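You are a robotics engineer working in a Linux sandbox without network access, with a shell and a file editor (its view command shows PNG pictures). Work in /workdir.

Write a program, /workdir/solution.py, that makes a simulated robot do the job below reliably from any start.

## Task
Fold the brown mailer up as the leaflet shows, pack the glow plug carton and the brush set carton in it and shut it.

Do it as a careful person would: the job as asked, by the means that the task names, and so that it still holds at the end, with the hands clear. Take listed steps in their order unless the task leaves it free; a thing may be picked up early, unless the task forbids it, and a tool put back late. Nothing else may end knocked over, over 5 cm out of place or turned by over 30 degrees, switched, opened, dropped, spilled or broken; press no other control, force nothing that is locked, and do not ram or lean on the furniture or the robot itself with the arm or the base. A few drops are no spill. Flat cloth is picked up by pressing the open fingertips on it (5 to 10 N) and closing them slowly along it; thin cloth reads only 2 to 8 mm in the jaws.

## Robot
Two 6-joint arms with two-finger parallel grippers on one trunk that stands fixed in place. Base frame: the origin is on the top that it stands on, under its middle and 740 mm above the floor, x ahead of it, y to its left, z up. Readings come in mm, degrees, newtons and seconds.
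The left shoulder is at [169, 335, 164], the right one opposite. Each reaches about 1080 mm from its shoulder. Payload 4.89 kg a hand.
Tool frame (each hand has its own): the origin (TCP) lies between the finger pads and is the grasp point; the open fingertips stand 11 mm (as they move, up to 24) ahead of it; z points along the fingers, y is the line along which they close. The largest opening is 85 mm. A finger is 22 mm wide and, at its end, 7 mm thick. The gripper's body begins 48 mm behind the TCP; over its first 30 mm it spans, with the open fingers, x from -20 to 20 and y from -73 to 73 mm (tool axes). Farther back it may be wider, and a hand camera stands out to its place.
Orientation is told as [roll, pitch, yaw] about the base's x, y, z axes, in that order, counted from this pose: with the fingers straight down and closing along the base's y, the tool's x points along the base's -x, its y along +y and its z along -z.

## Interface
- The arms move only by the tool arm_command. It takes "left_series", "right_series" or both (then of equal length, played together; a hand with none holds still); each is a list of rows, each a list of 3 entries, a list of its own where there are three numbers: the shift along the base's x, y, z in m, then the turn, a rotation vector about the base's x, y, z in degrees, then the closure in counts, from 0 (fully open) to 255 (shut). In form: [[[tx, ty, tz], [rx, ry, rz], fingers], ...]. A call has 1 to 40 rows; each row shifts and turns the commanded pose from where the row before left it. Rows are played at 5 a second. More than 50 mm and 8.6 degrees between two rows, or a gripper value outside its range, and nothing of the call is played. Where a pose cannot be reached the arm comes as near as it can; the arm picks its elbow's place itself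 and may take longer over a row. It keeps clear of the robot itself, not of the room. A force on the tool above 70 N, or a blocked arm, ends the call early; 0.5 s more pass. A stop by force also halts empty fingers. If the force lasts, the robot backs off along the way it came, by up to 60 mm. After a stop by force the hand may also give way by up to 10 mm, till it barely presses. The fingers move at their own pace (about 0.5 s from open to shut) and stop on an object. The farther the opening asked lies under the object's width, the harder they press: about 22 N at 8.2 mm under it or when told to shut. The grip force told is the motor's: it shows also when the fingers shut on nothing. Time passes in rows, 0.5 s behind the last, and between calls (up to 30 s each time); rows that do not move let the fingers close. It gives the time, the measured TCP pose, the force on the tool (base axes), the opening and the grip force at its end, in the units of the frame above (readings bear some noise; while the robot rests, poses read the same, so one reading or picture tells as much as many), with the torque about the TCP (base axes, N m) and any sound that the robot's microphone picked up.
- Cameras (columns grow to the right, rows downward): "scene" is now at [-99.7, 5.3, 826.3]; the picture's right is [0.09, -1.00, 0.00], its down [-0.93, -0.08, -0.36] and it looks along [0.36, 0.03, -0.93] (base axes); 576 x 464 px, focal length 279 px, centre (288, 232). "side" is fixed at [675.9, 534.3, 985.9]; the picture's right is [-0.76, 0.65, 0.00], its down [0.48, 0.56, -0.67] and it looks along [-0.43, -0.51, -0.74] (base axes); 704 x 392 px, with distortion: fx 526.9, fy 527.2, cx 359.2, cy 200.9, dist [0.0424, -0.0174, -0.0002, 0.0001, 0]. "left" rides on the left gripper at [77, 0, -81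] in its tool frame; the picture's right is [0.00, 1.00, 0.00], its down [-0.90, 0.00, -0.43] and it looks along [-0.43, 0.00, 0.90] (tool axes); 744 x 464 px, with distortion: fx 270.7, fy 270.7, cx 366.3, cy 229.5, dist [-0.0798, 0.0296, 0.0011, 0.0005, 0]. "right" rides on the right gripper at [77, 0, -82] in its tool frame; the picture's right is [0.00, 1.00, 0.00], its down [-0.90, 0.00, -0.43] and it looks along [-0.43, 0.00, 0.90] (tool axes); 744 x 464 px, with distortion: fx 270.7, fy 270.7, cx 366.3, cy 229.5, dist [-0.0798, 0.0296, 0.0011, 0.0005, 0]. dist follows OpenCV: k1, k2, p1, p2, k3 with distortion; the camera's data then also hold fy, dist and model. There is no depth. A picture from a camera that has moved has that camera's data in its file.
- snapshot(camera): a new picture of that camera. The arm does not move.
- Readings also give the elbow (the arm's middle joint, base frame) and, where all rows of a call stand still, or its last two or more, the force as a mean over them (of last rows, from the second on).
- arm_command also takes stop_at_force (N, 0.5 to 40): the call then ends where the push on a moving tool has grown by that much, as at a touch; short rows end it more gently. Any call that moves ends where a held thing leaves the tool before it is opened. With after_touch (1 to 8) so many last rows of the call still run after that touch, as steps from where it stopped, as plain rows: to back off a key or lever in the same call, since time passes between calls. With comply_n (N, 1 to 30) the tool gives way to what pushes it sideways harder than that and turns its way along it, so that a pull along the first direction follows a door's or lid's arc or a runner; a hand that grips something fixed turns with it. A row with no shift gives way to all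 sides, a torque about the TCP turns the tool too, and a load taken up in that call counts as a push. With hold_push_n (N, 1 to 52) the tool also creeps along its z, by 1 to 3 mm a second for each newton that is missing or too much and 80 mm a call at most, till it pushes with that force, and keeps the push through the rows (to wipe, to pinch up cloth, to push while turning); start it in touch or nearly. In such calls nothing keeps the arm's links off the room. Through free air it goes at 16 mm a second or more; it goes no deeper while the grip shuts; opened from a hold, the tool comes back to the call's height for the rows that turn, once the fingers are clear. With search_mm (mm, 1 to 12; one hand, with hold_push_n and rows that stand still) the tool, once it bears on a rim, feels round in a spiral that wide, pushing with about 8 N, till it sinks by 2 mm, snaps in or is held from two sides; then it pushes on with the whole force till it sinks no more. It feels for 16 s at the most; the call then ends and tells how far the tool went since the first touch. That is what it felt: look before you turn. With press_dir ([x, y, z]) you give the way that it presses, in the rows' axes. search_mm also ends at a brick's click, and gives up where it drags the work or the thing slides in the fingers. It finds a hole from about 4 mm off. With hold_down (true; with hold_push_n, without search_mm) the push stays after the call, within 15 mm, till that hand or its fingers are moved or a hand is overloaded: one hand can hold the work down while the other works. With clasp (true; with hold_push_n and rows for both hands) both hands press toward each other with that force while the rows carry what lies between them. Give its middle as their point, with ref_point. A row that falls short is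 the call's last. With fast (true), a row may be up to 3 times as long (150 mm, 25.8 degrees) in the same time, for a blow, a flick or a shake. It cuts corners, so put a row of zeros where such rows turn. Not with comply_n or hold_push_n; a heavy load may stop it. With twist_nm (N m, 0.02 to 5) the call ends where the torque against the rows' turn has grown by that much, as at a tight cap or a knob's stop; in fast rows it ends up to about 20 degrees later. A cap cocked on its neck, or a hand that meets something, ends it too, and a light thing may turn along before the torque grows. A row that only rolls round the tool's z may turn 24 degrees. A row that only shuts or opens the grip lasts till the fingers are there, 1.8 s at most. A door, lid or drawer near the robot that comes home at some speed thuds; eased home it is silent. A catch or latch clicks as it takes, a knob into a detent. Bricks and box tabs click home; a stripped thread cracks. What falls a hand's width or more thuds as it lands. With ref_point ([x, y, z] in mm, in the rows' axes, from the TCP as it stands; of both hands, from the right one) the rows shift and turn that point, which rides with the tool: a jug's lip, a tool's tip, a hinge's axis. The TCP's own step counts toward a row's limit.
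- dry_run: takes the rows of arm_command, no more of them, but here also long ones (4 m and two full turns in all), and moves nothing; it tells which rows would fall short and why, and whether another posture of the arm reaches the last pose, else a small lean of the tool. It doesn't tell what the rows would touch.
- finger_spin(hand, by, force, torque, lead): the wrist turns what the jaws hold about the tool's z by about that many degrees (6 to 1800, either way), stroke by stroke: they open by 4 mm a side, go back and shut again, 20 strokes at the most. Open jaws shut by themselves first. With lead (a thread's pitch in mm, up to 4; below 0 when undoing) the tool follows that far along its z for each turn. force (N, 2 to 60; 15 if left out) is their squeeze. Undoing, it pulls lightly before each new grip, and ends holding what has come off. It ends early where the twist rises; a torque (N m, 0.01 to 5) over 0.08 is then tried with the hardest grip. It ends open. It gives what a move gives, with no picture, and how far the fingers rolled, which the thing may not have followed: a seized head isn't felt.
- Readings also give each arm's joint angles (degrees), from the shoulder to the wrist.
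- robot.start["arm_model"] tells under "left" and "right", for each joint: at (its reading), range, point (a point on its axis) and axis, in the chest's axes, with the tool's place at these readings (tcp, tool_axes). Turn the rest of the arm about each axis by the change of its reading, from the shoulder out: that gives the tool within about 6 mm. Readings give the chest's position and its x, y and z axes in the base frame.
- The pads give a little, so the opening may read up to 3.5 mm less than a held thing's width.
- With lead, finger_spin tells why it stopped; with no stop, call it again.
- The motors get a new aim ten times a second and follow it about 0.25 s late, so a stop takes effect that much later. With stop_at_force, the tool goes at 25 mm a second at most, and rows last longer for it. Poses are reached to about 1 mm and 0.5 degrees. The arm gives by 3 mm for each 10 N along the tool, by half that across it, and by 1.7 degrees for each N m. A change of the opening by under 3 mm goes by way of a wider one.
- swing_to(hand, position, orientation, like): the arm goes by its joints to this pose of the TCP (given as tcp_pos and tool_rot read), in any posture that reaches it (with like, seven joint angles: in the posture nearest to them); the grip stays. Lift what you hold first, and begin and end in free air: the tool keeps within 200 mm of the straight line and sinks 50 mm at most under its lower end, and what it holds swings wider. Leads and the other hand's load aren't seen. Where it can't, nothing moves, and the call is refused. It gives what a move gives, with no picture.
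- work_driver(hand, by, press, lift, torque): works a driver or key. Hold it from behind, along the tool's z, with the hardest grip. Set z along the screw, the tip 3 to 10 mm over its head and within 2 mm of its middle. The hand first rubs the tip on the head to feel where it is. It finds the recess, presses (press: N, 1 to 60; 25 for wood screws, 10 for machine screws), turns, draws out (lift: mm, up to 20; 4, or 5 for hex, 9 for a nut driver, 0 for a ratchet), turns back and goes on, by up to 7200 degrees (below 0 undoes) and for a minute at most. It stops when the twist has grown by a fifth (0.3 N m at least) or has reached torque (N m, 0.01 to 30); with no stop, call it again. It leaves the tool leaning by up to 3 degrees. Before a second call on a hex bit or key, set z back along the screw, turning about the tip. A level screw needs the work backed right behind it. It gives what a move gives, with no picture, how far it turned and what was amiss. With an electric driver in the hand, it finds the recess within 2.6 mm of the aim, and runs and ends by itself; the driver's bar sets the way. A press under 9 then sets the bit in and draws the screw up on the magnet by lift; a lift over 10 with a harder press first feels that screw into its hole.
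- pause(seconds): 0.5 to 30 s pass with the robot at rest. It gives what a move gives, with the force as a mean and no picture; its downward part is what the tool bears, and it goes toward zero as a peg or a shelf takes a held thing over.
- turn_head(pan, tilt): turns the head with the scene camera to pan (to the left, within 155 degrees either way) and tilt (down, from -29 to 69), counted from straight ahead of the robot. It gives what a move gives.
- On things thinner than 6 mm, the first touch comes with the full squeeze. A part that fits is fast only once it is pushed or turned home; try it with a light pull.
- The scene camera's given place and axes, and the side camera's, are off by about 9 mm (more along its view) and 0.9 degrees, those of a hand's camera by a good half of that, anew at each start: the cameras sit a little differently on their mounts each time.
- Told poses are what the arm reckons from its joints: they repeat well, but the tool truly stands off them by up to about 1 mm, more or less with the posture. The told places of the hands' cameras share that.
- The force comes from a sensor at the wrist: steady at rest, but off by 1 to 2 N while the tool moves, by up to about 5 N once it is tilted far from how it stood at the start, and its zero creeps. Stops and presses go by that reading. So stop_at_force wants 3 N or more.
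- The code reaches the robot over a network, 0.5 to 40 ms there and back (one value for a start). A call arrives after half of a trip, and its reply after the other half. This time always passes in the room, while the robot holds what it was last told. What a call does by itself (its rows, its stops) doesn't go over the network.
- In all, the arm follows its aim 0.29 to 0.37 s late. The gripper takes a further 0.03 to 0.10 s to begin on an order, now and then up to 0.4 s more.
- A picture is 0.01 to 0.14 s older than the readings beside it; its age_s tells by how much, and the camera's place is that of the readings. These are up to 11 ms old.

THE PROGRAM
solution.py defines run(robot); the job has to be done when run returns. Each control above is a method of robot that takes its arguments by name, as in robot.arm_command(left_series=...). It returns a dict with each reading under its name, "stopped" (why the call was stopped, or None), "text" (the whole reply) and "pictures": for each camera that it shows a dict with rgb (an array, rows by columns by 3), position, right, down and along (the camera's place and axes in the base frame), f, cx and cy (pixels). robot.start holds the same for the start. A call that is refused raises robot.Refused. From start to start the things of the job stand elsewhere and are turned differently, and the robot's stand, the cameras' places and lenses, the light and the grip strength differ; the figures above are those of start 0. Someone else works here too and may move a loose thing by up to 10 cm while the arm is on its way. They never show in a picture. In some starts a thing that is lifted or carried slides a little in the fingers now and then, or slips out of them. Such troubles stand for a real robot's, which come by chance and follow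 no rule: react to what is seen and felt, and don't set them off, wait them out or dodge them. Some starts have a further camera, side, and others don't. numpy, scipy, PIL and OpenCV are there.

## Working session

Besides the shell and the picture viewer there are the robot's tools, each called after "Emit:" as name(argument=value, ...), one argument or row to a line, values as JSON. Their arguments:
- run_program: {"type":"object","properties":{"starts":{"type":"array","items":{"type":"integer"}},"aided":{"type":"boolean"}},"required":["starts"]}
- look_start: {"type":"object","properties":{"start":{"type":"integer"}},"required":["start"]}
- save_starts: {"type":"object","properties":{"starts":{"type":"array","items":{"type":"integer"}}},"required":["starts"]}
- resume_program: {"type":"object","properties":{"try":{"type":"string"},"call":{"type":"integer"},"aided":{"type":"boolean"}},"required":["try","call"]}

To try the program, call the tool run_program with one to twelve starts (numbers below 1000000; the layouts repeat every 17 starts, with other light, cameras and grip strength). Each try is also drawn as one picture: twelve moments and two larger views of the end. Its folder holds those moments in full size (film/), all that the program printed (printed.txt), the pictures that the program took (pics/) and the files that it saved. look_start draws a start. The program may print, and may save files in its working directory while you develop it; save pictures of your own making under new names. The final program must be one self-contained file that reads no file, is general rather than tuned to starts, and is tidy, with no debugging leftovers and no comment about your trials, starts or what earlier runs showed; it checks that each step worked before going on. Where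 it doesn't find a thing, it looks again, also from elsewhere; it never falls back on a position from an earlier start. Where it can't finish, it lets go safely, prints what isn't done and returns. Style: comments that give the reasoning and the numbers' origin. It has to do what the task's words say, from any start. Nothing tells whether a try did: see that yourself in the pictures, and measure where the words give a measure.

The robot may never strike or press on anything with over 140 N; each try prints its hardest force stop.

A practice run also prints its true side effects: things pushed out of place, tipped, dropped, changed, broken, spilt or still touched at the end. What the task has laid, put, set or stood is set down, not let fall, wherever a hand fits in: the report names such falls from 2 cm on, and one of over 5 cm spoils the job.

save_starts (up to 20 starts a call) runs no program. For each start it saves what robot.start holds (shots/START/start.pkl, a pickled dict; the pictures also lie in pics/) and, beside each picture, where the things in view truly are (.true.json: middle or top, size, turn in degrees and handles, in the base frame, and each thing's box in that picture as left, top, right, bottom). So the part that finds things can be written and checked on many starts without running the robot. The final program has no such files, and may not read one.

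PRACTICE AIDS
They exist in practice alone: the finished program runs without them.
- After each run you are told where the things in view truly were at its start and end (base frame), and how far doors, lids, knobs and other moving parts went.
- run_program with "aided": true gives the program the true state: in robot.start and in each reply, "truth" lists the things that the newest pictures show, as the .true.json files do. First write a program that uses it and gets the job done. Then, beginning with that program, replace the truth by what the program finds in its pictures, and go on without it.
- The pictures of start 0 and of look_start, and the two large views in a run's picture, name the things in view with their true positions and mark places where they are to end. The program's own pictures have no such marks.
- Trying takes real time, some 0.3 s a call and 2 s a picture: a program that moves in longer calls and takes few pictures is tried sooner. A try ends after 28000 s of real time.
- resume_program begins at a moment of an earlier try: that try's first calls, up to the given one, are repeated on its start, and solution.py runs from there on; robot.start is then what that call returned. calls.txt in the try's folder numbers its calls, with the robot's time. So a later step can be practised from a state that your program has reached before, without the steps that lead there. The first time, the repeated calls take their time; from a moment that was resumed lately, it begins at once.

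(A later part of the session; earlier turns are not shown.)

Emit:
run_program(
  starts=[20,29,21,22],
  aided=true,
)

```text
start 20: the program ran to its end; ended at 1254 s after 600 calls; force stops 0; side effects: none; picture: runs/084_start20/film.png
truly, at the start (base frame, mm): brown mailer middle [35.0, -178.0, 2.0], turned -97.0 degrees; glow plug carton middle [168.0, 168.0, 9.0], turned 19.0 degrees; brown mailer inside top [39.0, -179.0, 3.0], turned -97.0 degrees; brush set carton middle [247.0, -380.0, 10.0], turned -92.0 degrees; leaflet middle [495.0, -60.0, 133.0], turned -76.0 degrees; brown mailer tuck flap middle [285.0, -210.0, 2.0], turned to -0.0 degrees (shut 90.0, open 0.0); brown mailer left lid wing middle [218.0, -97.0, 2.0], turned to 0.0 degrees (shut 90.0, open 0.0); pen pot middle [660.0, 250.0, 49.0], turned -90.0 degrees; brown mailer lid middle [205.0, -200.0, 2.0], turned to -0.0 degrees (shut 90.0, open 0.0); brown mailer left back ear middle [133.0, -78.0, 2.0], turned to 0.0 degrees (shut 90.0, open 0.0)
truly, at the end (base frame, mm): brown mailer middle [228.0, 114.0, 2.0], turned 50.0 degrees; glow plug carton middle [228.0, 113.0, 12.0], turned 51.0 degrees; brown mailer inside top [225.0, 116.0, 3.0], turned 50.0 degrees; brush set carton middle [221.0, 117.0, 31.0], turned 48.0 degrees; brown mailer right lid wing middle [282.0, 173.0, 76.0], turned to 88.3 degrees (shut 90.0, open 0.0); brown mailer right wall top middle [284.0, 181.0, 67.0], turned to 90.7 degrees (shut 90.0, open 0.0); brown mailer right outer wall middle [286.0, 184.0, 34.0], turned to 89.6 degrees (shut 90.0, open 0.0); brown mailer tuck flap middle [275.0, 74.0, 116.0], turned to 52.5 degrees (shut 90.0, open 0.0); brown mailer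 right inner wall middle [281.0, 178.0, 34.0], turned to 88.6 degrees (shut 90.0, open 0.0); brown mailer right front ear middle [306.0, 162.0, 32.0], turned to 89.5 degrees (shut 90.0, open 0.0); brown mailer right back ear middle [261.0, 200.0, 32.0], turned to 89.5 degrees (shut 90.0, open 0.0); brown mailer lid middle [221.0, 119.0, 96.0], turned to 54.7 degrees (shut 90.0, open 0.0); leaflet middle [540.0, -49.0, 133.0], turned -88.0 degrees; pen pot middle [660.0, 250.0, 49.0], turned -90.0 degrees; brown mailer front wall middle [269.0, 80.0, 34.0], turned to 91.2 degrees (shut 90.0, open 0.0); brown mailer back wall middle [187.0, 148.0, 34.0], turned to 91.2 degrees (shut 90.0, open 0.0)
truly, parts that move: brown mailer tuck flap turns from 90 (shut) to 0 (open) degrees: -0 at the start, -12.5 to 109.2 on the way, 52.5 at the end; brown mailer left lid wing turns from 90 (shut) to 0 (open) degrees: 0 at the start, 0 to 151.2 on the way, 88.6 at the end; brown mailer lid turns from 90 (shut) to 0 (open) degrees: -0 at the start, -55.6 to 87.2 on the way, 54.7 at the end; brown mailer left back ear turns from 90 (shut) to 0 (open) degrees: 0 at the start, -65.4 to 150.7 on the way, 89.5 at the end; brown mailer right lid wing turns from 90 (shut) to 0 (open) degrees: 0 at the start, 0 to 149.7 on the way, 88.3 at the end; brown mailer back wall turns from 90 (shut) to 0 (open) degrees: -0 at the start, -0 to 158.6 on the way, 91.2 at the end; brown mailer left wall top turns from 90 (shut) to 0 (open) degrees: 0 at the start, -0.5 to 98.9 on the way, 85.5 at the end; brown mailer left inner wall turns from 90 (shut) to 0 (open) degrees: 0 at the start, 0 to 109.9 on the way, 93.9 at the end
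#210 next_wall done 857s
#267 591s l5 tip[33.  87.2 26.4] F[-3.6  4.2 30. ] w9.6 oF[ 2.8 -3.  27.7] el139 j7 12 heard: click, click
Trying again: the mailer has been moved
#366 819s l5 tip[ 29.  -87.7  21.9] F[ 7.2 -1.5 36.6] w9.6 oF[ 1.7  1.9 21.8] el128 j7 167 heard: click, click
#384 next_side done 1566s
Stopped because too many attempts failed. Not done: shutting the lid.

start 29: the program ran to its end; ended at 824 s after 437 calls; force stops 0; side effects: none; picture: runs/084_start29/film.png
truly, at the start (base frame, mm): brown mailer middle [168.0, 50.0, 2.0], turned -101.0 degrees; glow plug carton middle [295.0, 311.0, 9.0], turned -126.0 degrees; brown mailer inside top [172.0, 50.0, 3.0], turned -101.0 degrees; brush set carton middle [22.0, -226.0, 10.0], turned -38.0 degrees; pen pot middle [710.0, 500.0, 49.0], turned -90.0 degrees; leaflet middle [571.0, 148.0, 133.0], turned -87.0 degrees; brown mailer tuck flap middle [416.0, 2.0, 2.0], turned to -0.0 degrees (shut 90.0, open 0.0); brown mailer lid middle [337.0, 18.0, 2.0], turned to -0.0 degrees (shut 90.0, open 0.0); brown mailer left lid wing middle [356.0, 119.0, 2.0], turned to 0.0 degrees (shut 90.0, open 0.0); brown mailer right lid wing middle [317.0, -84.0, 2.0], turned to 0.0 degrees (shut 90.0, open 0.0); brown mailer back wall middle [254.0, 34.0, 2.0], turned to -0.0 degrees (shut 90.0, open 0.0); notebook middle [660.0, -320.0, 7.0], turned -102.0 degrees; brown mailer left back ear middle [273.0, 143.0, 2.0], turned to 0.0 degrees (shut 90.0, open 0.0)
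truly, at the end (base frame, mm): brown mailer middle [325.0, -15.0, 2.0], turned -49.0 degrees; glow plug carton middle [322.0, -21.0, 12.0], turned 131.0 degrees; brown mailer inside top [328.0, -13.0, 3.0], turned -49.0 degrees; brush set carton middle [324.0, -15.0, 31.0], turned 131.0 degrees; leaflet middle [575.0, 153.0, 133.0], turned -86.0 degrees; brown mailer right lid wing middle [393.0, -91.0, 78.0], turned to -25.8 degrees (shut 90.0, open 0.0); brown mailer right wall top middle [383.0, -81.0, 66.0], turned to 94.7 degrees (shut 90.0, open 0.0); brown mailer right front ear middle [360.0, -101.0, 33.0], turned to 89.5 degrees (shut 90.0, open 0.0); brown mailer right outer wall middle [385.0, -84.0, 34.0], turned to 89.6 degrees (shut 90.0, open 0.0); brown mailer right inner wall middle [381.0, -79.0, 34.0], turned to 85.4 degrees (shut 90.0, open 0.0); brown mailer left lid wing middle [261.0, 59.0, 83.0], turned to -38.9 degrees (shut 90.0, open 0.0); brown mailer right back ear middle [405.0, -62.0, 32.0], turned to 89.5 degrees (shut 90.0, open 0.0); brown mailer left wall top middle [267.0, 51.0, 67.0], turned to 81.3 degrees (shut 90.0, open 0.0); brown mailer left back ear middle [290.0, 70.0, 32.0], turned to 89.5 degrees (shut 90.0, open 0.0); notebook middle [660.0, -320.0, 7.0], turned -102.0 degrees; brown mailer lid middle [326.0, -15.0, 68.0], turned to 88.2 degrees (shut 90.0, open 0.0)
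truly, parts that move: brown mailer tuck flap turns from 90 (shut) to 0 (open) degrees: -0 at the start, -12 to 108.6 on the way, 91.4 at the end; brown mailer lid turns from 90 (shut) to 0 (open) degrees: -0 at the start, -62.1 to 89.5 on the way, 88.2 at the end; brown mailer left lid wing turns from 90 (shut) to 0 (open) degrees: 0 at the start, -70.9 to 6.3 on the way, -38.9 at the end; brown mailer right lid wing turns from 90 (shut) to 0 (open) degrees: 0 at the start, -26.4 to 33.1 on the way, -25.8 at the end; brown mailer back wall turns from 90 (shut) to 0 (open) degrees: -0 at the start, -0 to 159.5 on the way, 90.6 at the end; brown mailer left back ear turns from 90 (shut) to 0 (open) degrees: 0 at the start, -68.4 to 146.4 on the way, 89.5 at the end; brown mailer left inner wall turns from 90 (shut) to 0 (open) degrees: 0 at the start, 0 to 111 on the way, 98 at the end; brown mailer left wall top turns from 90 (shut) to 0 (open) degrees: 0 at the start, 0 to 90.8 on the way, 81.3 at the end
.8 oF[-1.5 -3.   0.5] el121 j7 -4 hardest press of base, trunk or arm so far: 65 N
#405 757s l4 tip[ 0.4  2.1 97.8] F[-0.8 -0.6 -0.3] w54.8 oF[-1.3 -2.6  0.4] el116 j7 -5 hardest press of base, trunk or arm so far: 65 N
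#408 762s l20 tip[270.1 179.9 320.1] F[-1.2  0.4 -1.7] w0.0 oF[-1.  -2.5  0.9] el99 j7 24 hardest press of base, trunk or arm so far: 65 N
#413 769s l19 tip[  6.  122.3 163.7] F[-1.4  0.4  0.2] w0.0 oF[-0.8 -2.9  0.5] el138 j7 -9 hardest press of base, trunk or arm so far: 65 N
#416 779s l5 tip[  6. 101.  81.] F[-1.   0.2  0.4] w0.0 oF[-1.4 -2.4  0.6] el144 j7 -8 hardest press of base, trunk or arm so far: 65 N
#417 780s l5 tip[ 5.6 96.2 66.3] F[-1.3  1.   5.6] w0.0 oF[-0.9 -2.5  0.7] el144 j7 -8 hardest press of base, trunk or arm so far: 65 N
#418 782s l5 tip[ 5.6 95.8 66.2] F[-1.2  0.9  8.2] w0.0 oF[-1.3 -2.6  0.6] el144 j7 -8 hardest press of base, trunk or arm so far: 65 N
#419 784s l6 tip[ 5.6 95.4 66. ] F[-1.1  0.7 14.4] w0.0 oF[-1.3 -2.6  0.4] el144 j7 -8 hardest press of base, trunk or arm so far: 65 N
#420 785s l5 tip[ 5.8 95.4 65.7] F[-1.3  2.8 22.4] w0.0 oF[-1.6 -2.8  0.6] el145 j7 -8 hardest press of base, trunk or arm so far: 65 N
#421 787s l4 tip[ 5.8 95.4 65.7] F[-1.3  2.5 22.2] w0.0 oF[-1.4 -2.9  0.4] el145 j7 -8 hardest press of base, trunk or arm so far: 65 N
#423 792s r26 tip[110.4  -0.8 241.4] F[ 0.4 -0.1  0.4] w50.3 oF[-1.5  2.1 22.1] el63 j7 -90 hardest press of base, trunk or arm so far: 65 N
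#424 799s r28 tip[-26.5  -0.1  89.1] F[ 0.2 -0.3  6.2] w39.6 oF[-1.9  2.8 21.3] el134 j7 -90 hardest press of base, trunk or arm so far: 65 N
#426 801s l1 tip[ 5.7 95.8 63.5] F[-1.7  3.  13.2] w0.0 oF[ 0.2 -0.5  0.7] el145 j7 -8 hardest press of base, trunk or arm so far: 65 N
#427 803s r9 tip[-46.7   0.8  62.5] F[ 4.3  0.  10. ] w40.3 oF[-1.8  2.6 13.3] el138 j7 -90 hardest press of base, trunk or arm so far: 65 N
#429 812s r6 tip[-49.3   1.  102.8] F[ 0.5 -0.2 -0.2] w39.6 oF[-2.   2.3 13.3] el135 j7 -90 hardest press of base, trunk or arm so far: 65 N
#431 818s r30 tip[-137.7 -272.8  319.7] F[-1.4 -2.2  0. ] w0.0 oF[-1.8  2.4 14. ] el99 j7 24 hardest press of base, trunk or arm so far: 65 N
#432 819s l3 tip[  6.1 122.6 160.3] F[-0.9 -0.1 -0.9] w0.0 oF[-1.1 -2.9  0.1] el138 j7 -9 hardest press of base, trunk or arm so far: 65 N
#434 824s l20 tip[270.1 180.1 320.6] F[-2.   1.1 -1.6] w0.0 oF[-1.7 -3.1  0.4] el99 j7 24 hardest press of base, trunk or arm so far: 65 N
#437 shut_lid done 1576s
The mailer is folded, packed and shut.

start 21: the program ran to its end; ended at 804 s after 415 calls; force stops 0; side effects: none; picture: runs/084_start21/film.png
truly, at the start (base frame, mm): brown mailer middle [242.0, 14.0, 2.0], turned 114.0 degrees; glow plug carton middle [21.0, -252.0, 9.0], turned -81.0 degrees; brown mailer inside top [238.0, 13.0, 3.0], turned 114.0 degrees; brush set carton middle [99.0, 272.0, 10.0], turned 163.0 degrees
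truly, at the end (base frame, mm): brown mailer middle [273.0, -108.0, 2.0], turned -110.0 degrees; brown mailer inside top [277.0, -109.0, 3.0], turned -110.0 degrees; brush set carton middle [273.0, -109.0, 31.0], turned 70.0 degrees; brown mailer right wall top middle [243.0, -190.0, 67.0], turned to 86.6 degrees (shut 90.0, open 0.0); brown mailer right back ear middle [271.0, -200.0, 32.0], turned to 89.5 degrees (shut 90.0, open 0.0); brown mailer right lid wing middle [247.0, -183.0, 40.0], turned to 89.1 degrees (shut 90.0, open 0.0); brown mailer right outer wall middle [242.0, -193.0, 34.0], turned to 89.6 degrees (shut 90.0, open 0.0); brown mailer right inner wall middle [244.0, -187.0, 35.0], turned to 92.8 degrees (shut 90.0, open 0.0); brown mailer back wall middle [323.0, -126.0, 34.0], turned to 91.2 degrees (shut 90.0, open 0.0); brown mailer lid middle [273.0, -108.0, 64.0], turned to 91.3 degrees (shut 90.0, open 0.0); brown mailer right front ear middle [214.0, -180.0, 33.0], turned to 89.5 degrees (shut 90.0, open 0.0); brown mailer left wall top middle [303.0, -25.0, 67.0], turned to 90.6 degrees (shut 90.0, open 0.0); brown mailer tuck flap middle [225.0, -90.0, 33.0], turned to 88.3 degrees (shut 90.0, open 0.0); brown mailer left back ear middle [331.0, -36.0, 32.0], turned to 89.5 degrees (shut 90.0, open 0.0); brown mailer front wall middle [222.0, -89.0, 34.0], turned to 89.1 degrees (shut 90.0, open 0.0); brown mailer left lid wing middle [302.0, -33.0, 40.0], turned to 89.7 degrees (shut 90.0, open 0.0)
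truly, parts that move: brown mailer right front ear turns from 90 (shut) to 0 (open) degrees: -0 at the start, -64.7 to 151 on the way, 89.5 at the end; brown mailer right inner wall turns from 90 (shut) to 0 (open) degrees: 0 at the start, 0 to 109.9 on the way, 92.8 at the end; brown mailer right wall top turns from 90 (shut) to 0 (open) degrees: 0 at the start, -0.8 to 99 on the way, 86.6 at the end; brown mailer front wall turns from 90 (shut) to 0 (open) degrees: 0 at the start, 0 to 157 on the way, 89.1 at the end; brown mailer right outer wall turns from 90 (shut) to 0 (open) degrees: -0 at the start, -0.9 to 90.3 on the way, 89.6 at the end; brown mailer left inner wall turns from 90 (shut) to 0 (open) degrees: 0 at the start, 0 to 110.2 on the way, 88.7 at the end; brown mailer left wall top turns from 90 (shut) to 0 (open) degrees: 0 at the start, 0 to 99.6 on the way, 90.6 at the end; brown mailer left outer wall turns from 90 (shut) to 0 (open) degrees: -0 at the start, -0 to 90.4 on the way, 89.6 at the end
#192 next_wall done 642s
#198 393s l6 tip[ -1.5 -65.2  25.1] F[0.2 2.3 0.5] w3.3 oF[ 0.4 -2.7 -2.8] el110 j7 -160 the left forearm leant on something, up to 8 N
#199 394s l1 tip[ -1.7 -65.2  24.2] F[-0.2  2.2  0.3] w3.3 oF[ 0.4 -2.3 -2.5] el110 j7 -160 the left forearm leant on something, up to 5 N
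#200 396s l5 tip[-14.  -60.2  92.9] F[ 0.2  0.1 -0.1] w29.9 oF[ 0.4 -2.3 -2.8] el105 j7 -159 the left forearm leant on something, up to 5 N
#239 473s r5 tip[ 30.9 -87.6  26.4] F[ 0.1  0.7 36.5] w9.7 oF[ 2.3  2.8 26.9] el150 j7 -16 heard: click, click
#304 601s l5 tip[32.8 87.1 26.9] F[-0.8  9.8 39.6] w9.7 oF[-1.  -4.7 32.1] el135 j7 29 heard: click, click
#322 next_side done 1137s
#415 shut_lid done 1416s
The mailer is folded, packed and shut.

start 22: the program ran to its end; ended at 828 s after 441 calls; force stops 0; side effects: none; picture: runs/084_start22/film.png
truly, at the start (base frame, mm): brown mailer middle [175.0, 55.0, 2.0], turned 54.0 degrees; glow plug carton middle [99.0, -287.0, 9.0], turned 131.0 degrees; brown mailer inside top [172.0, 57.0, 3.0], turned 54.0 degrees; brush set carton middle [205.0, 428.0, 10.0], turned 87.0 degrees; brown mailer right front ear middle [310.0, 94.0, 2.0], turned to -0.0 degrees (shut 90.0, open 0.0); brown mailer front wall middle [245.0, 4.0, 2.0], turned to 0.0 degrees (shut 90.0, open 0.0)
truly, at the end (base frame, mm): brown mailer middle [237.0, -107.0, 2.0], turned -122.0 degrees; glow plug carton middle [234.0, -106.0, 12.0], turned -123.0 degrees; brown mailer inside top [241.0, -109.0, 3.0], turned -122.0 degrees; brush set carton middle [234.0, -109.0, 31.0], turned -122.0 degrees; brown mailer right wall top middle [191.0, -182.0, 67.0], turned to 89.4 degrees (shut 90.0, open 0.0); brown mailer back wall middle [283.0, -135.0, 34.0], turned to 91.2 degrees (shut 90.0, open 0.0); brown mailer right back ear middle [216.0, -197.0, 32.0], turned to 89.5 degrees (shut 90.0, open 0.0); brown mailer lid middle [238.0, -107.0, 64.0], turned to 91.3 degrees (shut 90.0, open 0.0); brown mailer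 right lid wing middle [197.0, -176.0, 40.0], turned to 89.1 degrees (shut 90.0, open 0.0); brown mailer right inner wall middle [193.0, -179.0, 35.0], turned to 89.9 degrees (shut 90.0, open 0.0); brown mailer right outer wall middle [190.0, -185.0, 34.0], turned to 89.6 degrees (shut 90.0, open 0.0); brown mailer left wall top middle [283.0, -33.0, 67.0], turned to 88.4 degrees (shut 90.0, open 0.0); brown mailer right front ear middle [165.0, -166.0, 33.0], turned to 89.5 degrees (shut 90.0, open 0.0); brown mailer left back ear middle [308.0, -48.0, 32.0], turned to 89.5 degrees (shut 90.0, open 0.0); brown mailer left lid wing middle [280.0, -40.0, 40.0], turned to 89.1 degrees (shut 90.0, open 0.0); brown mailer left inner wall middle [281.0, -36.0, 35.0], turned to 91.0 degrees (shut 90.0, open 0.0)
truly, parts that move: brown mailer right front ear turns from 90 (shut) to 0 (open) degrees: -0 at the start, -66.6 to 152.6 on the way, 89.5 at the end; brown mailer front wall turns from 90 (shut) to 0 (open) degrees: 0 at the start, 0 to 157.6 on the way, 89.1 at the end; brown mailer right inner wall turns from 90 (shut) to 0 (open) degrees: 0 at the start, 0 to 109.1 on the way, 89.9 at the end; brown mailer right wall top turns from 90 (shut) to 0 (open) degrees: 0 at the start, 0 to 98.7 on the way, 89.4 at the end; brown mailer right outer wall turns from 90 (shut) to 0 (open) degrees: -0 at the start, -0 to 90 on the way, 89.6 at the end; brown mailer right back ear turns from 90 (shut) to 0 (open) degrees: 0 at the start, -67.4 to 149.8 on the way, 89.5 at the end; brown mailer back wall turns from 90 (shut) to 0 (open) degrees: -0 at the start, -0 to 159.3 on the way, 91.2 at the end; brown mailer left front ear turns from 90 (shut) to 0 (open) degrees: -0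 at the start, -66.6 to 152.4 on the way, 89.5 at the end
#27 48s l6 tip[-136.1  324.    32.6] F[-0.9  1.8  1.4] w76.0 oF[-0.6 -0.6 -0.3] el103 j7 28 left hand out of reach, approached as far as the arm can: row 4 (row 4: the arm would meet the robot's body;
#225 next_wall done 714s
#259 484s r5 tip[ 30.7 -87.   23.2] F[ 0.7  1.7 23.8] w9.6 oF[ 2.4 -0.8 23.7] el148 j7 -21 heard: click, click
#282 531s l9 tip[-55.7  25.8  24.9] F[-0.1 -0.5  0.7] w2.8 oF[-0.3  0.7  0. ] el125 j7 31 the left forearm leant on something, up to 6 N
#283 534s l15 tip[-81.9  -7.8  26.2] F[-1.1  0.1  1.3] w2.8 oF[-0.2  0.6  0.1] el126 j7 -60 the left forearm leant on something, up to 12 N
#324 613s l5 tip[30.3 87.9 23.3] F[-0.4 -0.8 25.4] w9.6 oF[ 2.5 -2.1 24.1] el138 j7 20 heard: click, click
#342 next_side done 1174s
#441 shut_lid done 1476s
The mailer is folded, packed and shut.
```

```bash
cd /workdir; cat dev/lg.py; grep -n -E "look|Trying|done|needs|slide|push|grasp|leant|hardest" runs/084_start29/log.txt | grep -v "hardest press" | cut -c1-220 | head -80; grep -n "hardest" runs/084_start29/log.txt | head -3 | cut -c1-250
```

```text
"""lg.py RUN START FROM TO [width]: the log between two call numbers, without dry runs that pass and plain pictures"""
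import sys,re
run,start,a,b=sys.argv[1:5]; w=int(sys.argv[5]) if len(sys.argv)>5 else 170; n=0; last=''; rep=0
for l in open(f'/workdir/runs/{run}_start{start}/log.txt'):
    l=re.sub(r' (\| )?hardest press of base.*','',l.rstrip()); l=l.replace('np.float64','').replace('the force on the tool ','')
    m=re.match(r'#(\d+) (\S+)',l)
    if m: n=int(m[1])
    if not int(a)<=n<=int(b): continue
    if m and m[2]=='dry_run':
        if l.endswith('ok'): continue
        why=re.search(r'\((row.*?);',l); why=why[1] if why else l[-60:]
        if last=='dry': rep+=1; continue
        print(f'#{n} dry: {why}'); last='dry'; continue
    if m and (m[2] in ('saved','left','right') or (m[2]=='scene' and len(sys.argv)<7)): continue
    if rep: print(f'   (+{rep} dry runs)'); rep=0
    last=''; print(l[:w])
20:#19 look  at[169.  52. -11.] err[0.2 2. ] -0.2
22:grasp glow plug carton [293.2 312.1  51.5] right [430. 420. 380.] (180, 0) 24.0
46:#41 look  at[168.  52. -11.] err[-0.  2.] -0.2
48:grasp brush set carton [  21.8 -225.3  -39.8] left [ 272.2 -723.1  380. ] (0, 0) 23.0
72:#63 look  at[169.  52. -11.] err[0.1 2.1] -0.2
74:#63 next_parking done 163s
75:tuck_edge_needs Way(margin=np.float64(19.041019439697266), hand='left', s=-1, option=(42, 0)) [168.5  52.1 -11.2]
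104:#91 look tuck=40 at[168.  52. -11.] err[-0.4  1.7] -0.2
106:slide Way(margin=np.float64(25.0), hand='left', s=-1, option=(40,)) [[168.0, 52.0, -11.0], [162.0, 54.0, 10.0], [162.0, 54.0, 20.0], [234.0, 72.0, 60.0]]
120:#104 look tuck=44/40 at[228.  66.  59.] err[1.5 1. ] 0.3
122:front_edge_needs Way(margin=np.float64(25.0), hand='right', s=1, option=(-28, 180)) [227.9  65.8  59.3]
151:#132 look front=42/0 tuck=42 at[227.  66.  59.] err[0.8 0.3] 0.3
153:front_needs Way(margin=np.float64(11.375850722244962), hand='right', s=-1, option=(0, 90)) [227.2  65.9  59.3]
180:#158 look front=91/156 tuck=44/40 fe+=-33/-63 fe-=-33 at[228.  67.  60.] err[0.9 0. ] -0.1
182:back_needs Way(margin=np.float64(25.0), hand='left', s=1, option=(-205, 90)) [228.5  66.8  59.9]
216:#191 look front=80 back=92 tuck=8 fe+=-30/-33 be+=-33 fe-=-32 be-=-34 at[226.  62.  61.] err[1.  0.8] -0.6
218:#191 next_wall done 686s
219:side_needs Way(margin=np.float64(17.14413833618164), hand='right', s=-1, option=()) [225.7  62.2  61.4]
230:Trying again: the right arm was stopped: stopped in row 21 (right hand): the arm was blocked (hand on something outside); the commanded pose is now the measured one
242:#212 look front=87/79 back=91 tuck=8 fe+=-27/-33 be+=-33 fe-=-31 be-=-34 at[226.  63.  61.] err[1.3 0.5] 0.3
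244:slide Way(margin=np.float64(25.0), hand='right', s=1, option=(26,)) [[226.0, 63.0, 61.0], [270.0, -108.0, -20.0]]
258:#225 look front=87 back=89 tuck=8 fe+=-33 be+=-32 fe-=-33 be-=-34 at[ 268. -108.  -20.] err[-1.5  1.6] -0.3
260:side_needs Way(margin=np.float64(25.0), hand='left', s=1, option=()) [ 268.1 -108.   -20.3]
314:#277 look front=90 back=83 tuck=9 fe+=80/90 be+=85/90 w+=7 o+=88 t+=90/82 i+=90/98 fe-=-33 be-=-33 at[ 267. -109.  -21.] err[-1.9  1.4] -0.2
316:slide Way(margin=np.float64(25.0), hand='left', s=1, option=(26,)) [[267.0, -109.0, -21.0], [306.0, -18.0, 40.0]]
330:#290 look front=90 back=83 tuck=8 fe+=82/90 be+=81/90 w+=6 o+=89 t+=90/82 i+=90/98 fe-=-31 be-=-31 at[306. -18.  40.] err[0.2 1.4] 0.3
332:side_needs Way(margin=np.float64(25.0), hand='right', s=-1, option=()) [306.3 -17.7  40.3]
386:#342 look front=89 back=83 tuck=8 fe+=82/90 be+=82/89 w+=6 o+=89 t+=90/82 i+=90/98 fe-=90 be-=90 w-=34 o-=89 t-=90/83 i-=90/97 at[306. -18.  40.] err[0.1 1.6] 0.2
388:#342 next_side done 1260s
389:open_needs Way(margin=np.float64(25.0), hand='left', s=1, option=(25,)) [306.  -17.7  40.2]
415:#367 look front=89 back=90/83 lid=-25 tuck=60 fe+=82/90 be+=84/89 w+=7 o+=89 t+=93/81 i+=93/98 fe-=90 be-=90 w-=18 o-=89 t-=90/83 i-=90/96 at[314. -15.  43.] err[0.6 1.7] -0.5
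417:#367 open_lid done 1360s
418:grasp glow plug carton [ 360. -510.  320.] right [410. 320. 335.] (180, 0) 25.0
443:#389 look front=90 back=90 lid=-29 tuck=60 fe+=84/90 be+=84/90 w+=7 o+=89 t+=92/81 i+=93/98 fe-=90 be-=90 w-=17 o-=89 t-=90/83 i-=90/97 at[319. -10.  42.] err[0.5 1.9] 0.0
445:grasp brush set carton [360. 510. 220.] left [ 410. -320.  335.] (0, 0) 25.0
470:#411 look front=89 back=90 lid=-29 tuck=60 fe+=84/90 be+=84/90 w+=6 o+=89 t+=92/81 i+=93/98 fe-=85/90 be-=90 w-=18 o-=89 t-=90/83 i-=90/97 at[321.  -9.  42.] err[0.5 1.2] -0.3
472:#411 next_packing done 1453s
473:shut_needs Way(margin=np.float64(25.0), hand='right', s=-1, option=()) [320.6  -8.8  41.7]
500:#437 look front=90 back=90 lid=88 tuck=88/62 fe+=85/90 be+=86/90 w+=-41 o+=88 t+=92/81 i+=93/98 fe-=84/90 be-=90 w-=-26 o-=90 t-=90/95 i-=90/85 at[324. -14.  41.] err[-0.  1.] -0.0
502:#437 shut_lid done 1576s
228:#200 381s r21 tip[ 106.5 -164.1  133.6] F[-2.6 -1.6  0.7] w0.0 oF[-0.8  0.9  1.1] el83 j7 -53 the right wrist leant on something, up to 69 N | hardest press of base, trunk or arm so far: 65 N | stopped in row 21 (right hand): the arm was blocked 
229:#201 382s l1 tip[-52.2  50.5   6.2] F[ 3.5  2.4 23.9] w3.0 oF[-2.6 -1.5  0.5] el138 j7 28 the right wrist leant on something, up to 10 N | hardest press of base, trunk or arm so far: 65 N
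232:#203 384s r6 tip[ 103.4 -236.1  185.3] F[-2.1 -1.8 -0.1] w0.0 oF[ 4.5  5.1 29.2] el71 j7 -58 the right wrist leant on something, up to 8 N | hardest press of base, trunk or arm so far: 65 N
```

View /workdir/runs/084_start29/film.png

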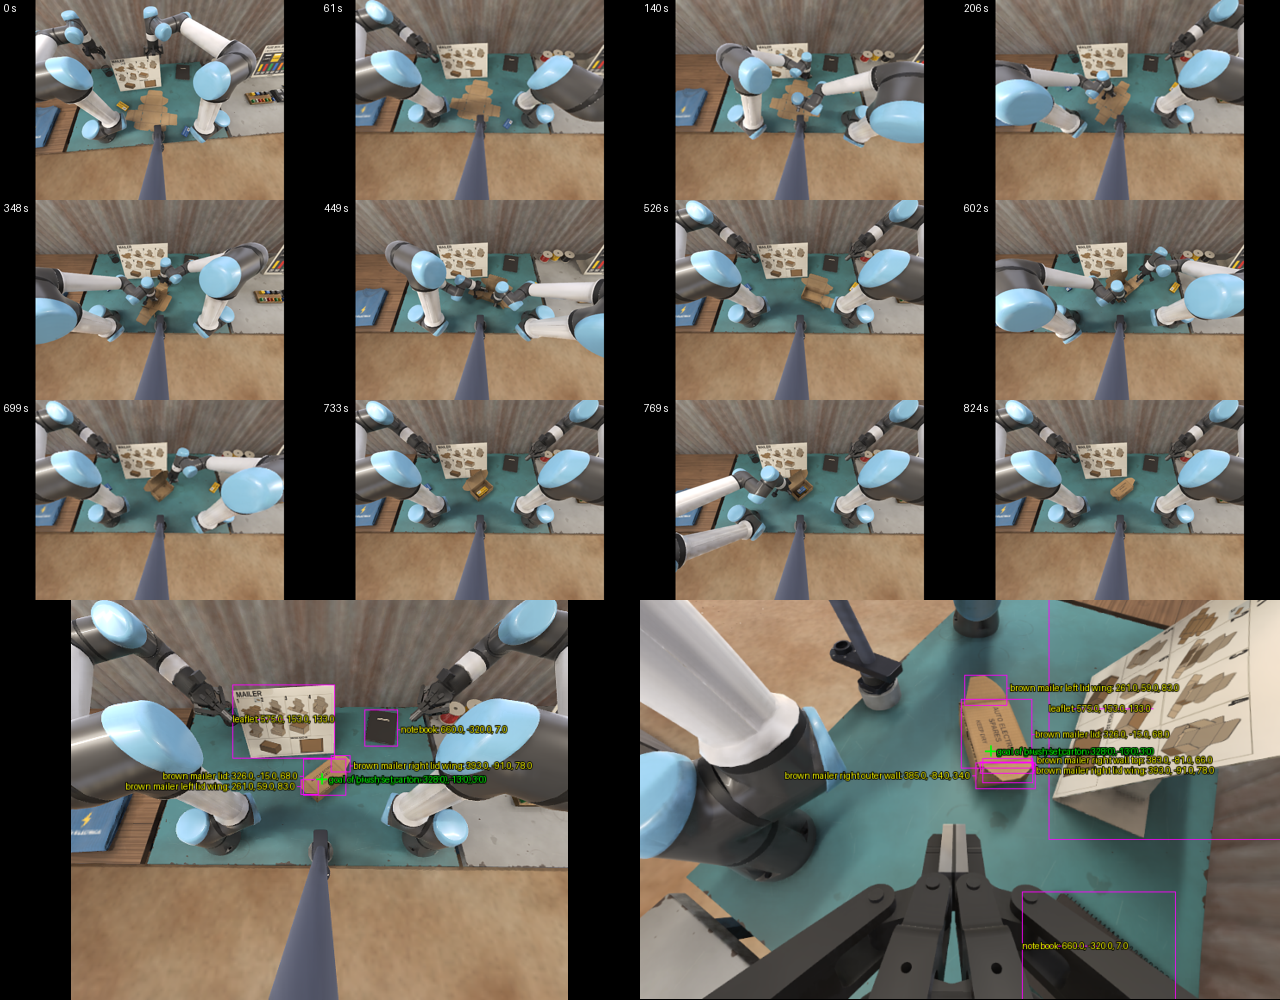

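```bash
cd /workdir && python3 dev/lg.py 084 29 178 280 200 s
```

```text
#178 334s l3 tip[263.3   8.9 130.5] F[-0.8 -0.4  0.1] w0.0 oF[-1.8  1.7 29.4] el137 j7 -33
#179 341s l34 tip[ 9.4  7.7 30. ] F[14.8 10.2 48.7] w0.0 oF[-1.9 -1.1 29. ] el139 j7 13
#180 pause {'seconds': 6}
#181 scene back=160 lid=-16 front=79 be+=-68 be-=-68 fe-=-33 at[226.0, 61.0, 2.0] 62 tilt0
#182 352s l16 tip[113.6   6.1 259.3] F[-0.8  0.  -0.6] w0.0 oF[-1.6 -1.2 28.4] el119 j7 -4
#184 355s l15 tip[297.6 -40.7 319.5] F[-0.9  1.8 -1.3] w0.0 oF[-2.1 -1.4 28.8] el99 j7 24
#185 356s r3 tip[  -3.6 -203.9   27.1] F[0.4 0.  0.5] w71.8 oF[-0.1  1.2 -1. ] el119 j7 -117 stopped in row 3 (right hand): the held thing left the tool
#186 358s r3 tip[  -2.8 -203.8  100.9] F[ 0.8 -0.6  0.1] w71.8 oF[-0.4  1.4 -1. ] el115 j7 -117
#188 364s r32 tip[-240.3 -326.5  319.3] F[-1.5 -2.1  0.6] w0.0 oF[-0.4  1.4 -1.3] el99 j7 24
#189 scene tuck=8 be-=-33 back=93 be+=-33 fe-=-33 at[226.0, 61.0, 2.0] 62 tilt0
#191 look front=80 back=92 tuck=8 fe+=-30/-33 be+=-33 fe-=-32 be-=-34 at[226.  62.  61.] err[1.  0.8] -0.6
#191 next_wall done 686s
side_needs Way(margin=(17.14413833618164), hand='right', s=-1, option=()) [225.7  62.2  61.4]
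#193 371s l17 tip[-88.8  51.3 129.8] F[-0.9  0.2  0.5] w31.8 oF[-2.  -2.   0.2] el125 j7 32
#194 scene front=79 fe+=-33 tuck=8 back=93 fe-=-33 be+=-33 at[226.0, 61.0, 2.0] 62 tilt0
#196 374s l7 tip[-52.   50.9   7.1] F[-0.7  0.3  0.6] w31.8 oF[-1.8 -2.2  0.8] el138 j7 27
#197 375s l1 tip[-52.   50.9   6.4] F[-0.8 -0.1  0.1] w3.0 oF[-1.6 -2.   0.8] el138 j7 27
#198 376s l4 tip[-52.1  50.7   6.3] F[ 2.2  4.9 23.7] w3.0 oF[-1.6 -2.1  0.5] el138 j7 27
#200 381s r21 tip[ 106.5 -164.1  133.6] F[-2.6 -1.6  0.7] w0.0 oF[-0.8  0.9  1.1] el83 j7 -53 the right wrist leant on something, up to 69 N
#201 382s l1 tip[-52.2  50.5   6.2] F[ 3.5  2.4 23.9] w3.0 oF[-2.6 -1.5  0.5] el138 j7 28 the right wrist leant on something, up to 10 N
Trying again: the right arm was stopped: stopped in row 21 (right hand): the arm was blocked (hand on something outside); the commanded pose is now the measured one
#203 384s r6 tip[ 103.4 -236.1  185.3] F[-2.1 -1.8 -0.1] w0.0 oF[ 4.5  5.1 29.2] el71 j7 -58 the right wrist leant on something, up to 8 N
#205 386s l6 tip[-53.2  52.1  88.8] F[-1.   0.4 -0.7] w30.0 oF[-1.7 -1.8  0.7] el133 j7 27
#207 391s r18 tip[-239.9 -326.9  320.1] F[-1.7 -2.1  0.6] w0.0 oF[-0.5  0.1 -0.5] el99 j7 24
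#209 395s l18 tip[297.8 -40.3 319.5] F[-1.3  1.8 -1.7] w0.0 oF[-2.  -2.1  1. ] el99 j7 24
#210 scene tuck=8 be-=-33 back=90 be+=-33 fe-=-33 at[226.0, 62.0, 2.0] 61 tilt0
#212 look front=87/79 back=91 tuck=8 fe+=-27/-33 be+=-33 fe-=-31 be-=-34 at[226.  63.  61.] err[1.3 0.5] 0.3
slide Way(margin=(25.0), hand='right', s=1, option=(26,)) [[226.0, 63.0, 61.0], [270.0, -108.0, -20.0]]
#214 405s r15 tip[-58.5  26.7  90.5] F[ 1.1 -0.1  0.5] w38.1 oF[-1.   2.1 -0.9] el126 j7 87
#215 scene front=90 fe+=-33 back=90 tuck=8 fe-=-33 be+=-33 at[226.0, 62.0, 2.0] 61 tilt0
#217 410s r9 tip[-55.2  26.6  25.7] F[0.3 0.2 1.5] w3.0 oF[-1.   1.5 -1. ] el130 j7 87
#218 413s r15 tip[-111.8  -61.9   26.4] F[0.7 0.5 0.4] w3.0 oF[-1.   1.6 -1.6] el138 j7 157
#219 414s r1 tip[-111.5  -62.    25.8] F[1.2 0.5 0.5] w3.0 oF[-1.3  1.7 -1.5] el138 j7 157
#220 416s r5 tip[-112.   -57.9   96.7] F[0.8 0.1 0.5] w30.0 oF[-1.   1.6 -1.2] el132 j7 157
#222 419s r14 tip[-235.5 -331.4  319.7] F[-2.  -1.4  0.7] w0.0 oF[-0.8  1.7 -1.5] el99 j7 24
#223 scene tuck=8 be-=-33 back=89 fe-=-33 at[269.0, -110.0, 2.0] -20 tilt0
#225 look front=87 back=89 tuck=8 fe+=-33 be+=-32 fe-=-33 be-=-34 at[ 268. -108.  -20.] err[-1.5  1.6] -0.3
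side_needs Way(margin=(25.0), hand='left', s=1, option=()) [ 268.1 -108.   -20.3]
#227 427s r21 tip[-92.3 -47.5 129.8] F[-0.4  0.8 -0.1] w31.8 oF[-1.7 -0.5 -1.7] el138 j7 -24
#228 scene front=87 fe-=-33 tuck=8 back=89 fe+=-33 be-=-33 at[269.0, -110.0, 2.0] -20 tilt0
#230 431s r7 tip[-56.1 -47.8   8.5] F[0.1 0.9 0.4] w31.8 oF[-1.4 -0.1 -1.4] el150 j7 -30
#231 432s r1 tip[-56.3 -47.8   7.4] F[-0.4  1.3  0.8] w3.0 oF[-1.4 -0.1 -1.5] el150 j7 -30
#232 433s r4 tip[-56.3 -47.7   7.2] F[-4.3 -6.7 30.3] w3.0 oF[-1.2 -0.1 -1.4] el150 j7 -30
#234 437s l18 tip[100.7 161.1  68.1] F[-1.6 -0.5 -1.5] w0.0 oF[-4.1 -5.  28.2] el126 j7 -18
#235 438s l2 tip[100.5 104.1  27.5] F[-2.   0.5 -0.8] w0.0 oF[-2.9 -3.9 26.1] el126 j7 -6
#236 442s l17 tip[23.2 58.5 26.5] F[-2.5  1.1 -0.4] w0.0 oF[-3.6 -5.3 29.6] el142 j7 20
#237 pause {'seconds': 6}
#238 scene be+=146 front=90 fe-=-33 back=85 fe+=-33 at[268.0, -110.0, 2.0] -20 tilt0
#239 451s l7 tip[  1.  159.6  75.9] F[-1.7 -0.1 -1.4] w0.0 oF[-1.6 -4.2 26.4] el151 j7 -2
#241 454s l12 tip[-111.   136.1   90.1] F[-1.2 -0.5 -0.2] w0.0 oF[-1.7 -2.1 24.9] el150 j7 13
#242 455s l2 tip[-102.   105.8   27.1] F[-0.5 -0.4 -0.3] w0.0 oF[-1.5 -2.1 24.4] el151 j7 19
#243 459s l17 tip[-24.   59.4  26.9] F[ 0.   1.1 -1. ] w0.0 oF[-1.6 -2.1 24.8] el137 j7 22
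#244 pause {'seconds': 6}
#245 scene fe+=152 front=90 fe-=-33 be+=85 back=83 at[268.0, -109.0, 2.0] -20 tilt0
#246 468s l7 tip[-30.3 140.9  89.3] F[-1.3 -0.8 -1.4] w0.0 oF[-1.6 -2.8 27. ] el141 j7 9
#247 470s r7 tip[-54.2 -49.3  13.5] F[0.3 0.5 0.8] w3.0 oF[-1.3 -0.5 -0.7] el155 j7 -35
#248 scene front=90 fe-=-33 fe+=90 o-=7 be+=85 back=83 be-=-33 at[267.0, -111.0, 15.0] -20 tilt8
#250 472s l11 tip[-18.  254.9 107.8] F[-0.6 -0.6 -0.3] w0.0 oF[0.2 0.7 1.2] el139 j7 -9
#251 474s l7 tip[-17.9 228.7  10.6] F[-0.9  0.  -0.5] w0.0 oF[0.4 0.8 1.3] el146 j7 -4
#252 476s r7 tip[-54.7 -45.8   6.5] F[-4.7 -7.2 32.1] w3.0 oF[-1.   1.3 -0.7] el150 j7 -30
#253 479s l11 tip[-19.2 119.8  94.1] F[-0.9  0.5 -0.9] w30.0 oF[-4.8 -7.8 33.8] el134 j7 15
#254 482s l10 tip[-18.4  87.2  52.2] F[-0.4 -4.   3.8] w30.3 oF[-4.2 -6.5 31.7] el128 j7 26
#255 scene t+=90 fe+=90 o+=90 i+=46 front=90 fe-=-33 be+=90 back=84 at[268.0, -110.0, 2.0] -21 tilt0
#256 484s l8 tip[30.  82.  26.8] F[-1.5 -1.6  1.1] w34.4 oF[-3.1 -5.  29.7] el134 j7 30
#257 491s l9 tip[30.3 89.4 30.2] F[-2.1 -0.8 -4.4] w9.2 oF[-2.2 -0.5 28.4] el135 j7 29
#258 scene be+=90 i+=111 o+=90 t+=69 front=91 fe+=90 fe-=-33 back=84 at[269.0, -109.0, 3.0] -21 tilt2
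#259 494s l5 tip[31.1 88.  23.6] F[-2.4  4.4 24.9] w9.6 oF[ 0.2 -1.9 29.1] el135 j7 29 heard: click, click
#260 495s l3 tip[31.1 88.1 23.4] F[-3.6  3.6 38.8] w9.6 oF[ 0.7 -2.  28.2] el135 j7 29
#261 496s l3 tip[31.6 87.8 19.9] F[-3.6  4.1 43.2] w9.6 oF[ 0.6 -2.2 28. ] el135 j7 29
clicks 2
#262 498s l7 tip[-14.9  87.9  99.9] F[-0.3 -0.4  0.2] w30.0 oF[-0.1 -2.6 31. ] el121 j7 28
#264 501s l12 tip[ 40.2 179.7 173.1] F[-1.8 -0.3 -0.4] w0.0 oF[ 0.  -1.5 29. ] el147 j7 4
#265 502s l2 tip[ 86.9 135.3 115.6] F[-0.3 15.2  8.5] w0.0 oF[-0.3 -4.5 28.4] el142 j7 13
#266 506s l16 tip[ 22.6  47.6 110.9] F[-1.8  0.5 -0.9] w0.0 oF[-2.4 -5.  27.8] el142 j7 27
#267 pause {'seconds': 6}
#268 scene front=90 fe-=-33 t+=82 w+=6 i+=98 o+=90 be+=90 fe+=90 tuck=8 back=83 at[269.0, -111.0, 2.0] -22 tilt0
#269 515s l7 tip[-23.2 145.4 158.9] F[-1.5 -0.1 -0.9] w0.0 oF[-2.4 -2.1 27.6] el154 j7 12
#271 519s l18 tip[-33.4 434.3 320. ] F[-2.4 -0.4 -1.6] w0.0 oF[-1.8 -2.1 25.3] el99 j7 24
#272 521s r9 tip[-91.2 -50.4 130. ] F[ 0.1  1.2 -0.2] w31.8 oF[-1.8 -0.8 -1.9] el138 j7 -24
#274 526s r21 tip[ 196.  -129.7  319.5] F[ 1.5 -2.1  0.7] w0.0 oF[-1.2 -0.4 -1.4] el99 j7 24
#275 scene tuck=8 be-=-32 w+=6 back=83 fe-=-33 t+=82 at[268.0, -111.0, 2.0] -21 tilt0
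#277 look front=90 back=83 tuck=9 fe+=80/90 be+=85/90 w+=7 o+=88 t+=90/82 i+=90/98 fe-=-33 be-=-33 at[ 267. -109.  -21.] err[-1.9  1.4] -0.2
slide Way(margin=(25.0), hand='left', s=1, option=(26,)) [[267.0, -109.0, -21.0], [306.0, -18.0, 40.0]]
#279 538s l27 tip[-56.3  27.6  91.3] F[-0.5 -0.6  0.3] w38.1 oF[ 1.4 -2.2  0.5] el115 j7 -55
#280 scene front=90 t+=82 fe+=90 i+=98 o+=90 be+=90 back=83 w+=6 fe-=-33 tuck=8 at[268.0, -111.0, 2.0] -21 tilt0
```

```bash
cd /workdir && grep -n -E "look|Trying|done|needs|slide|push|grasp|leant" runs/084_start20/log.txt | sed 's/np.float64//g' | cut -c1-220 | head -90
```

```text
20:#19 look  at[  36. -179.   -7.] err[ 1.4 -1.1] -0.1
22:grasp glow plug carton [170.6 166.6  15.7] right [272.2 723.1 380. ] (180, 0) 23.0
46:#41 look  at[  36. -179.   -7.] err[ 1.2 -0.7] -0.1
48:#41 next_parking done 101s
49:tuck_edge_needs Way(margin=(8.39647453239536), hand='left', s=-1, option=(-42, 0)) [  36.1 -178.8   -7.1]
79:#70 look tuck=36 at[  36. -180.   -7.] err[ 1.9 -0.4] -0.1
81:slide Way(margin=(13.680339813232422), hand='left', s=1, option=(40,)) [[36.0, -180.0, -7.0], [36.0, 126.0, -10.0], [108.0, 180.0, -10.0]]
95:#83 look tuck=38 at[ 94. 173.  -8.] err[ 0.5 -1.2] -0.0
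97:slide Way(margin=(23.115528106689453), hand='left', s=1, option=(40,)) [[94.0, 173.0, -8.0], [90.0, 180.0, 0.0], [126.0, 180.0, 10.0], [144.0, 198.0, 20.0], [162.0, 198.0, 30.0], [180.0, 198.0, 30.0]]
111:#96 look tuck=34 at[169. 192.  30.] err[-0.5 -1.3] 0.4
113:front_edge_needs Way(margin=(18.443183582349818), hand='right', s=-1, option=(58, 0)) [169.2 191.6  30.4]
143:#125 look front=40/0 tuck=35 at[168. 192.  30.] err[ 0. -1.] 0.3
145:slide Way(margin=(19.825516700798914), hand='left', s=1, option=(26,)) [[168.0, 192.0, 30.0], [144.0, 252.0, 50.0], [144.0, 252.0, 90.0], [126.0, 252.0, 100.0], [126.0, 252.0, 130.0], [126.0, 234.0, 140.0], [216.0, 1
159:#138 look front=41 tuck=34 at[201. 144. 169.] err[-0.7  1.3] 0.5
161:front_needs Way(margin=(25.0), hand='left', s=-1, option=(0, 90)) [201.4 143.6 169.5]
188:#164 look front=92 tuck=34 fe+=-35/-66 fe-=-35 at[201. 144. 170.] err[-0.2  0.9] -0.2
190:slide Way(margin=(25.0), hand='left', s=-1, option=(26,)) [[201.0, 144.0, 170.0], [162.0, 108.0, -160.0], [108.0, 90.0, -100.0], [108.0, 90.0, -80.0], [126.0, 108.0, -70.0], [162.0, 90.0, -60.0]]
204:#177 look front=91 tuck=33 fe+=-34 fe-=-35 at[163.  90. -60.] err[1.3 0. ] 0.1
206:back_needs Way(margin=(15.174895120848788), hand='right', s=-1, option=(-205, 90)) [162.6  89.9 -59.9]
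240:#210 look front=80 back=94/159 tuck=8 fe+=-34 be+=-31 fe-=-35 be-=-33/-65 at[160.  94. -61.] err[ 1.7 -0.5] -0.1
242:#210 next_wall done 857s
243:slide Way(margin=(8.464383779723406), hand='right', s=-1, option=(58,)) [[160.0, 94.0, -61.0], [198.0, 90.0, -40.0], [216.0, 72.0, -30.0], [234.0, 36.0, -20.0], [198.0, -36.0, -10.0], [108.0, -126.0, -50.0]]
267:#233 look front=80 back=91 tuck=7 fe+=-34 be+=-31 fe-=-34 be-=-31 at[ 110. -126.  -49.] err[0.9 0.1] 0.5
269:side_needs Way(margin=(18.168756410684274), hand='left', s=1, option=()) [ 109.7 -125.7  -49.5]
333:#295 look front=89 back=92 tuck=7 fe+=80/90 be+=90 w+=89 o+=90 t+=90/85 i+=90/95 fe-=-33 be-=-31 at[ 111. -125.  -50.] err[1.6 0.3] 0.2
335:slide Way(margin=(25.0), hand='right', s=-1, option=(58,)) [[111.0, -125.0, -50.0], [108.0, 72.0, 50.0], [108.0, 126.0, 50.0]]
349:#308 look front=91 back=90 tuck=8 fe+=85/90 be+=85/90 w+=89 o+=89 t+=88/85 i+=90/95 fe-=-34 be-=-31 at[108. 125.  50.] err[-0.6 -0.7] 0.4
351:side_needs Way(margin=(16.724409624082313), hand='right', s=-1, option=()) [108.1 125.1  50.4]
356:Trying again: the mailer has been moved
364:#319 look front=91 back=92 tuck=8 fe+=85/90 be+=85/90 w+=87 o+=89 t+=88/85 i+=90/95 fe-=-34 be-=-31 at[ 94. 118.  60.] err[-0.3 -0.9] 0.1
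366:slide Way(margin=(17.98951036721145), hand='left', s=1, option=(-58,)) [[94.0, 118.0, 60.0], [108.0, 126.0, 90.0], [126.0, 144.0, 100.0], [234.0, 144.0, 140.0]]
380:#332 look front=91 back=91 tuck=7 fe+=84/90 be+=83/90 w+=89 o+=89 t+=88/85 i+=90/95 fe-=-33 be-=-32 at[234. 143. 140.] err[-1.2 -0.3] 0.2
382:side_needs Way(margin=(7.5), hand='left', s=-1, option=()) [234.1 143.5 140.2]
436:#384 look front=91 back=91 tuck=6 fe+=85/90 be+=84/90 w+=89 o+=90 t+=88/85 i+=90/95 fe-=90 be-=90 w-=87 o-=89 t-=90 i-=90 at[235. 144. 141.] err[-0.8 -0.1] -0.1
438:#384 next_side done 1566s
439:open_needs Way(margin=(25.0), hand='left', s=-1, option=(25,)) [234.7 143.5 140.9]
465:#409 look front=91 back=85 lid=-24 tuck=62 fe+=86/90 be+=83/90 w+=88 o+=90 t+=88/85 i+=90/95 fe-=90 be-=90 w-=88 o-=88 t-=90 i-=90 at[237. 141. 140.] err[-0.8  0.8] 0.6
467:#409 open_lid done 1660s
468:grasp glow plug carton [ 360. -510.  320.] right [410. 320. 335.] (180, 0) 25.0
493:#431 look front=91 back=85 lid=-23 tuck=61 fe+=85/90 be+=83/90 w+=89 o+=90 t+=88/85 i+=90/94 fe-=90 be-=89 w-=88 o-=88 t-=90 i-=90 at[235. 142. 139.] err[-0.2  0.3] -0.2
495:grasp brush set carton [ 248.8 -381.6  -90.1] left [ 430. -420.  380.] (180, 0) 21.5
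524:#457 look front=91 back=85 lid=-22 tuck=61 fe+=85/90 be+=81/90 w+=89 o+=90 t+=88/85 i+=90/94 fe-=90 be-=89 w-=88 o-=89 t-=90 i-=90 at[235. 142. 139.] err[-0.2  0. ] -0.2
526:#457 next_packing done 1771s
527:slide Way(margin=(25.0), hand='left', s=1, option=(26,)) [[235.0, 142.0, 139.0], [234.0, 108.0, 140.0]]
541:#470 look front=91 back=85 lid=-24 tuck=63 fe+=84/90 be+=84/89 w+=89 o+=89 t+=88/85 i+=90/94 fe-=90 be-=89 w-=87 o-=89 t-=90 i-=90 at[234. 107. 140.] err[-0.7  0.4] 0.1
543:shut_needs Way(margin=(25.0), hand='left', s=-1, option=()) [234.2 107.3 140.1]
568:#494 look front=90 back=85 lid=52 tuck=64 fe+=80/90 be+=83/89 w+=89 o+=91 t+=88/85 i+=90/94 fe-=91 be-=88 w-=87 o-=89 t-=90 i-=90 at[234. 108. 141.] err[-0.8  1. ] 0.9
570:shut_needs Way(margin=(25.0), hand='left', s=-1, option=()) [234.  107.7 140.9]
597:#520 look front=90 back=91 lid=55 tuck=52 fe+=84/90 be+=85/89 w+=89 o+=90 t+=88/85 i+=90/94 fe-=92 be-=85/90 w-=86 o-=90 t-=90 i-=90 at[232. 109. 141.] err[-0.9  0.5] 0.6
599:shut_needs Way(margin=(25.0), hand='left', s=-1, option=()) [232.3 109.  140.6]
626:#546 look front=90 back=91 lid=55 tuck=52 fe+=84/90 be+=85/90 w+=89 o+=91 t+=88 i+=90/94 fe-=93/90 be-=84/90 w-=86 o-=89 t-=90 i-=90 at[231. 110. 141.] err[-0.7  0.1] 0.7
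628:shut_needs Way(margin=(25.0), hand='left', s=-1, option=()) [230.5 110.4 140.7]
657:#574 look front=90 back=91 lid=55 tuck=52 fe+=84/90 be+=85/90 w+=89 o+=90 t+=88 i+=90/94 fe-=94/90 be-=83/90 w-=85/88 o-=90 t-=90 i-=90 at[229. 112. 141.] err[-0.8  0.7] -0.1
659:shut_needs Way(margin=(25.0), hand='left', s=-1, option=()) [229.2 112.  140.9]
686:#600 look front=90 back=91 lid=55 tuck=53 fe+=84/90 be+=85/90 w+=89 o+=90 t+=88 i+=90/94 fe-=95/90 be-=83/90 w-=84/88 o-=90 t-=90 i-=90 at[228. 113. 141.] err[-1.1  0.6] 0.9
688:Stopped because too many attempts failed. Not done: shutting the lid.
```

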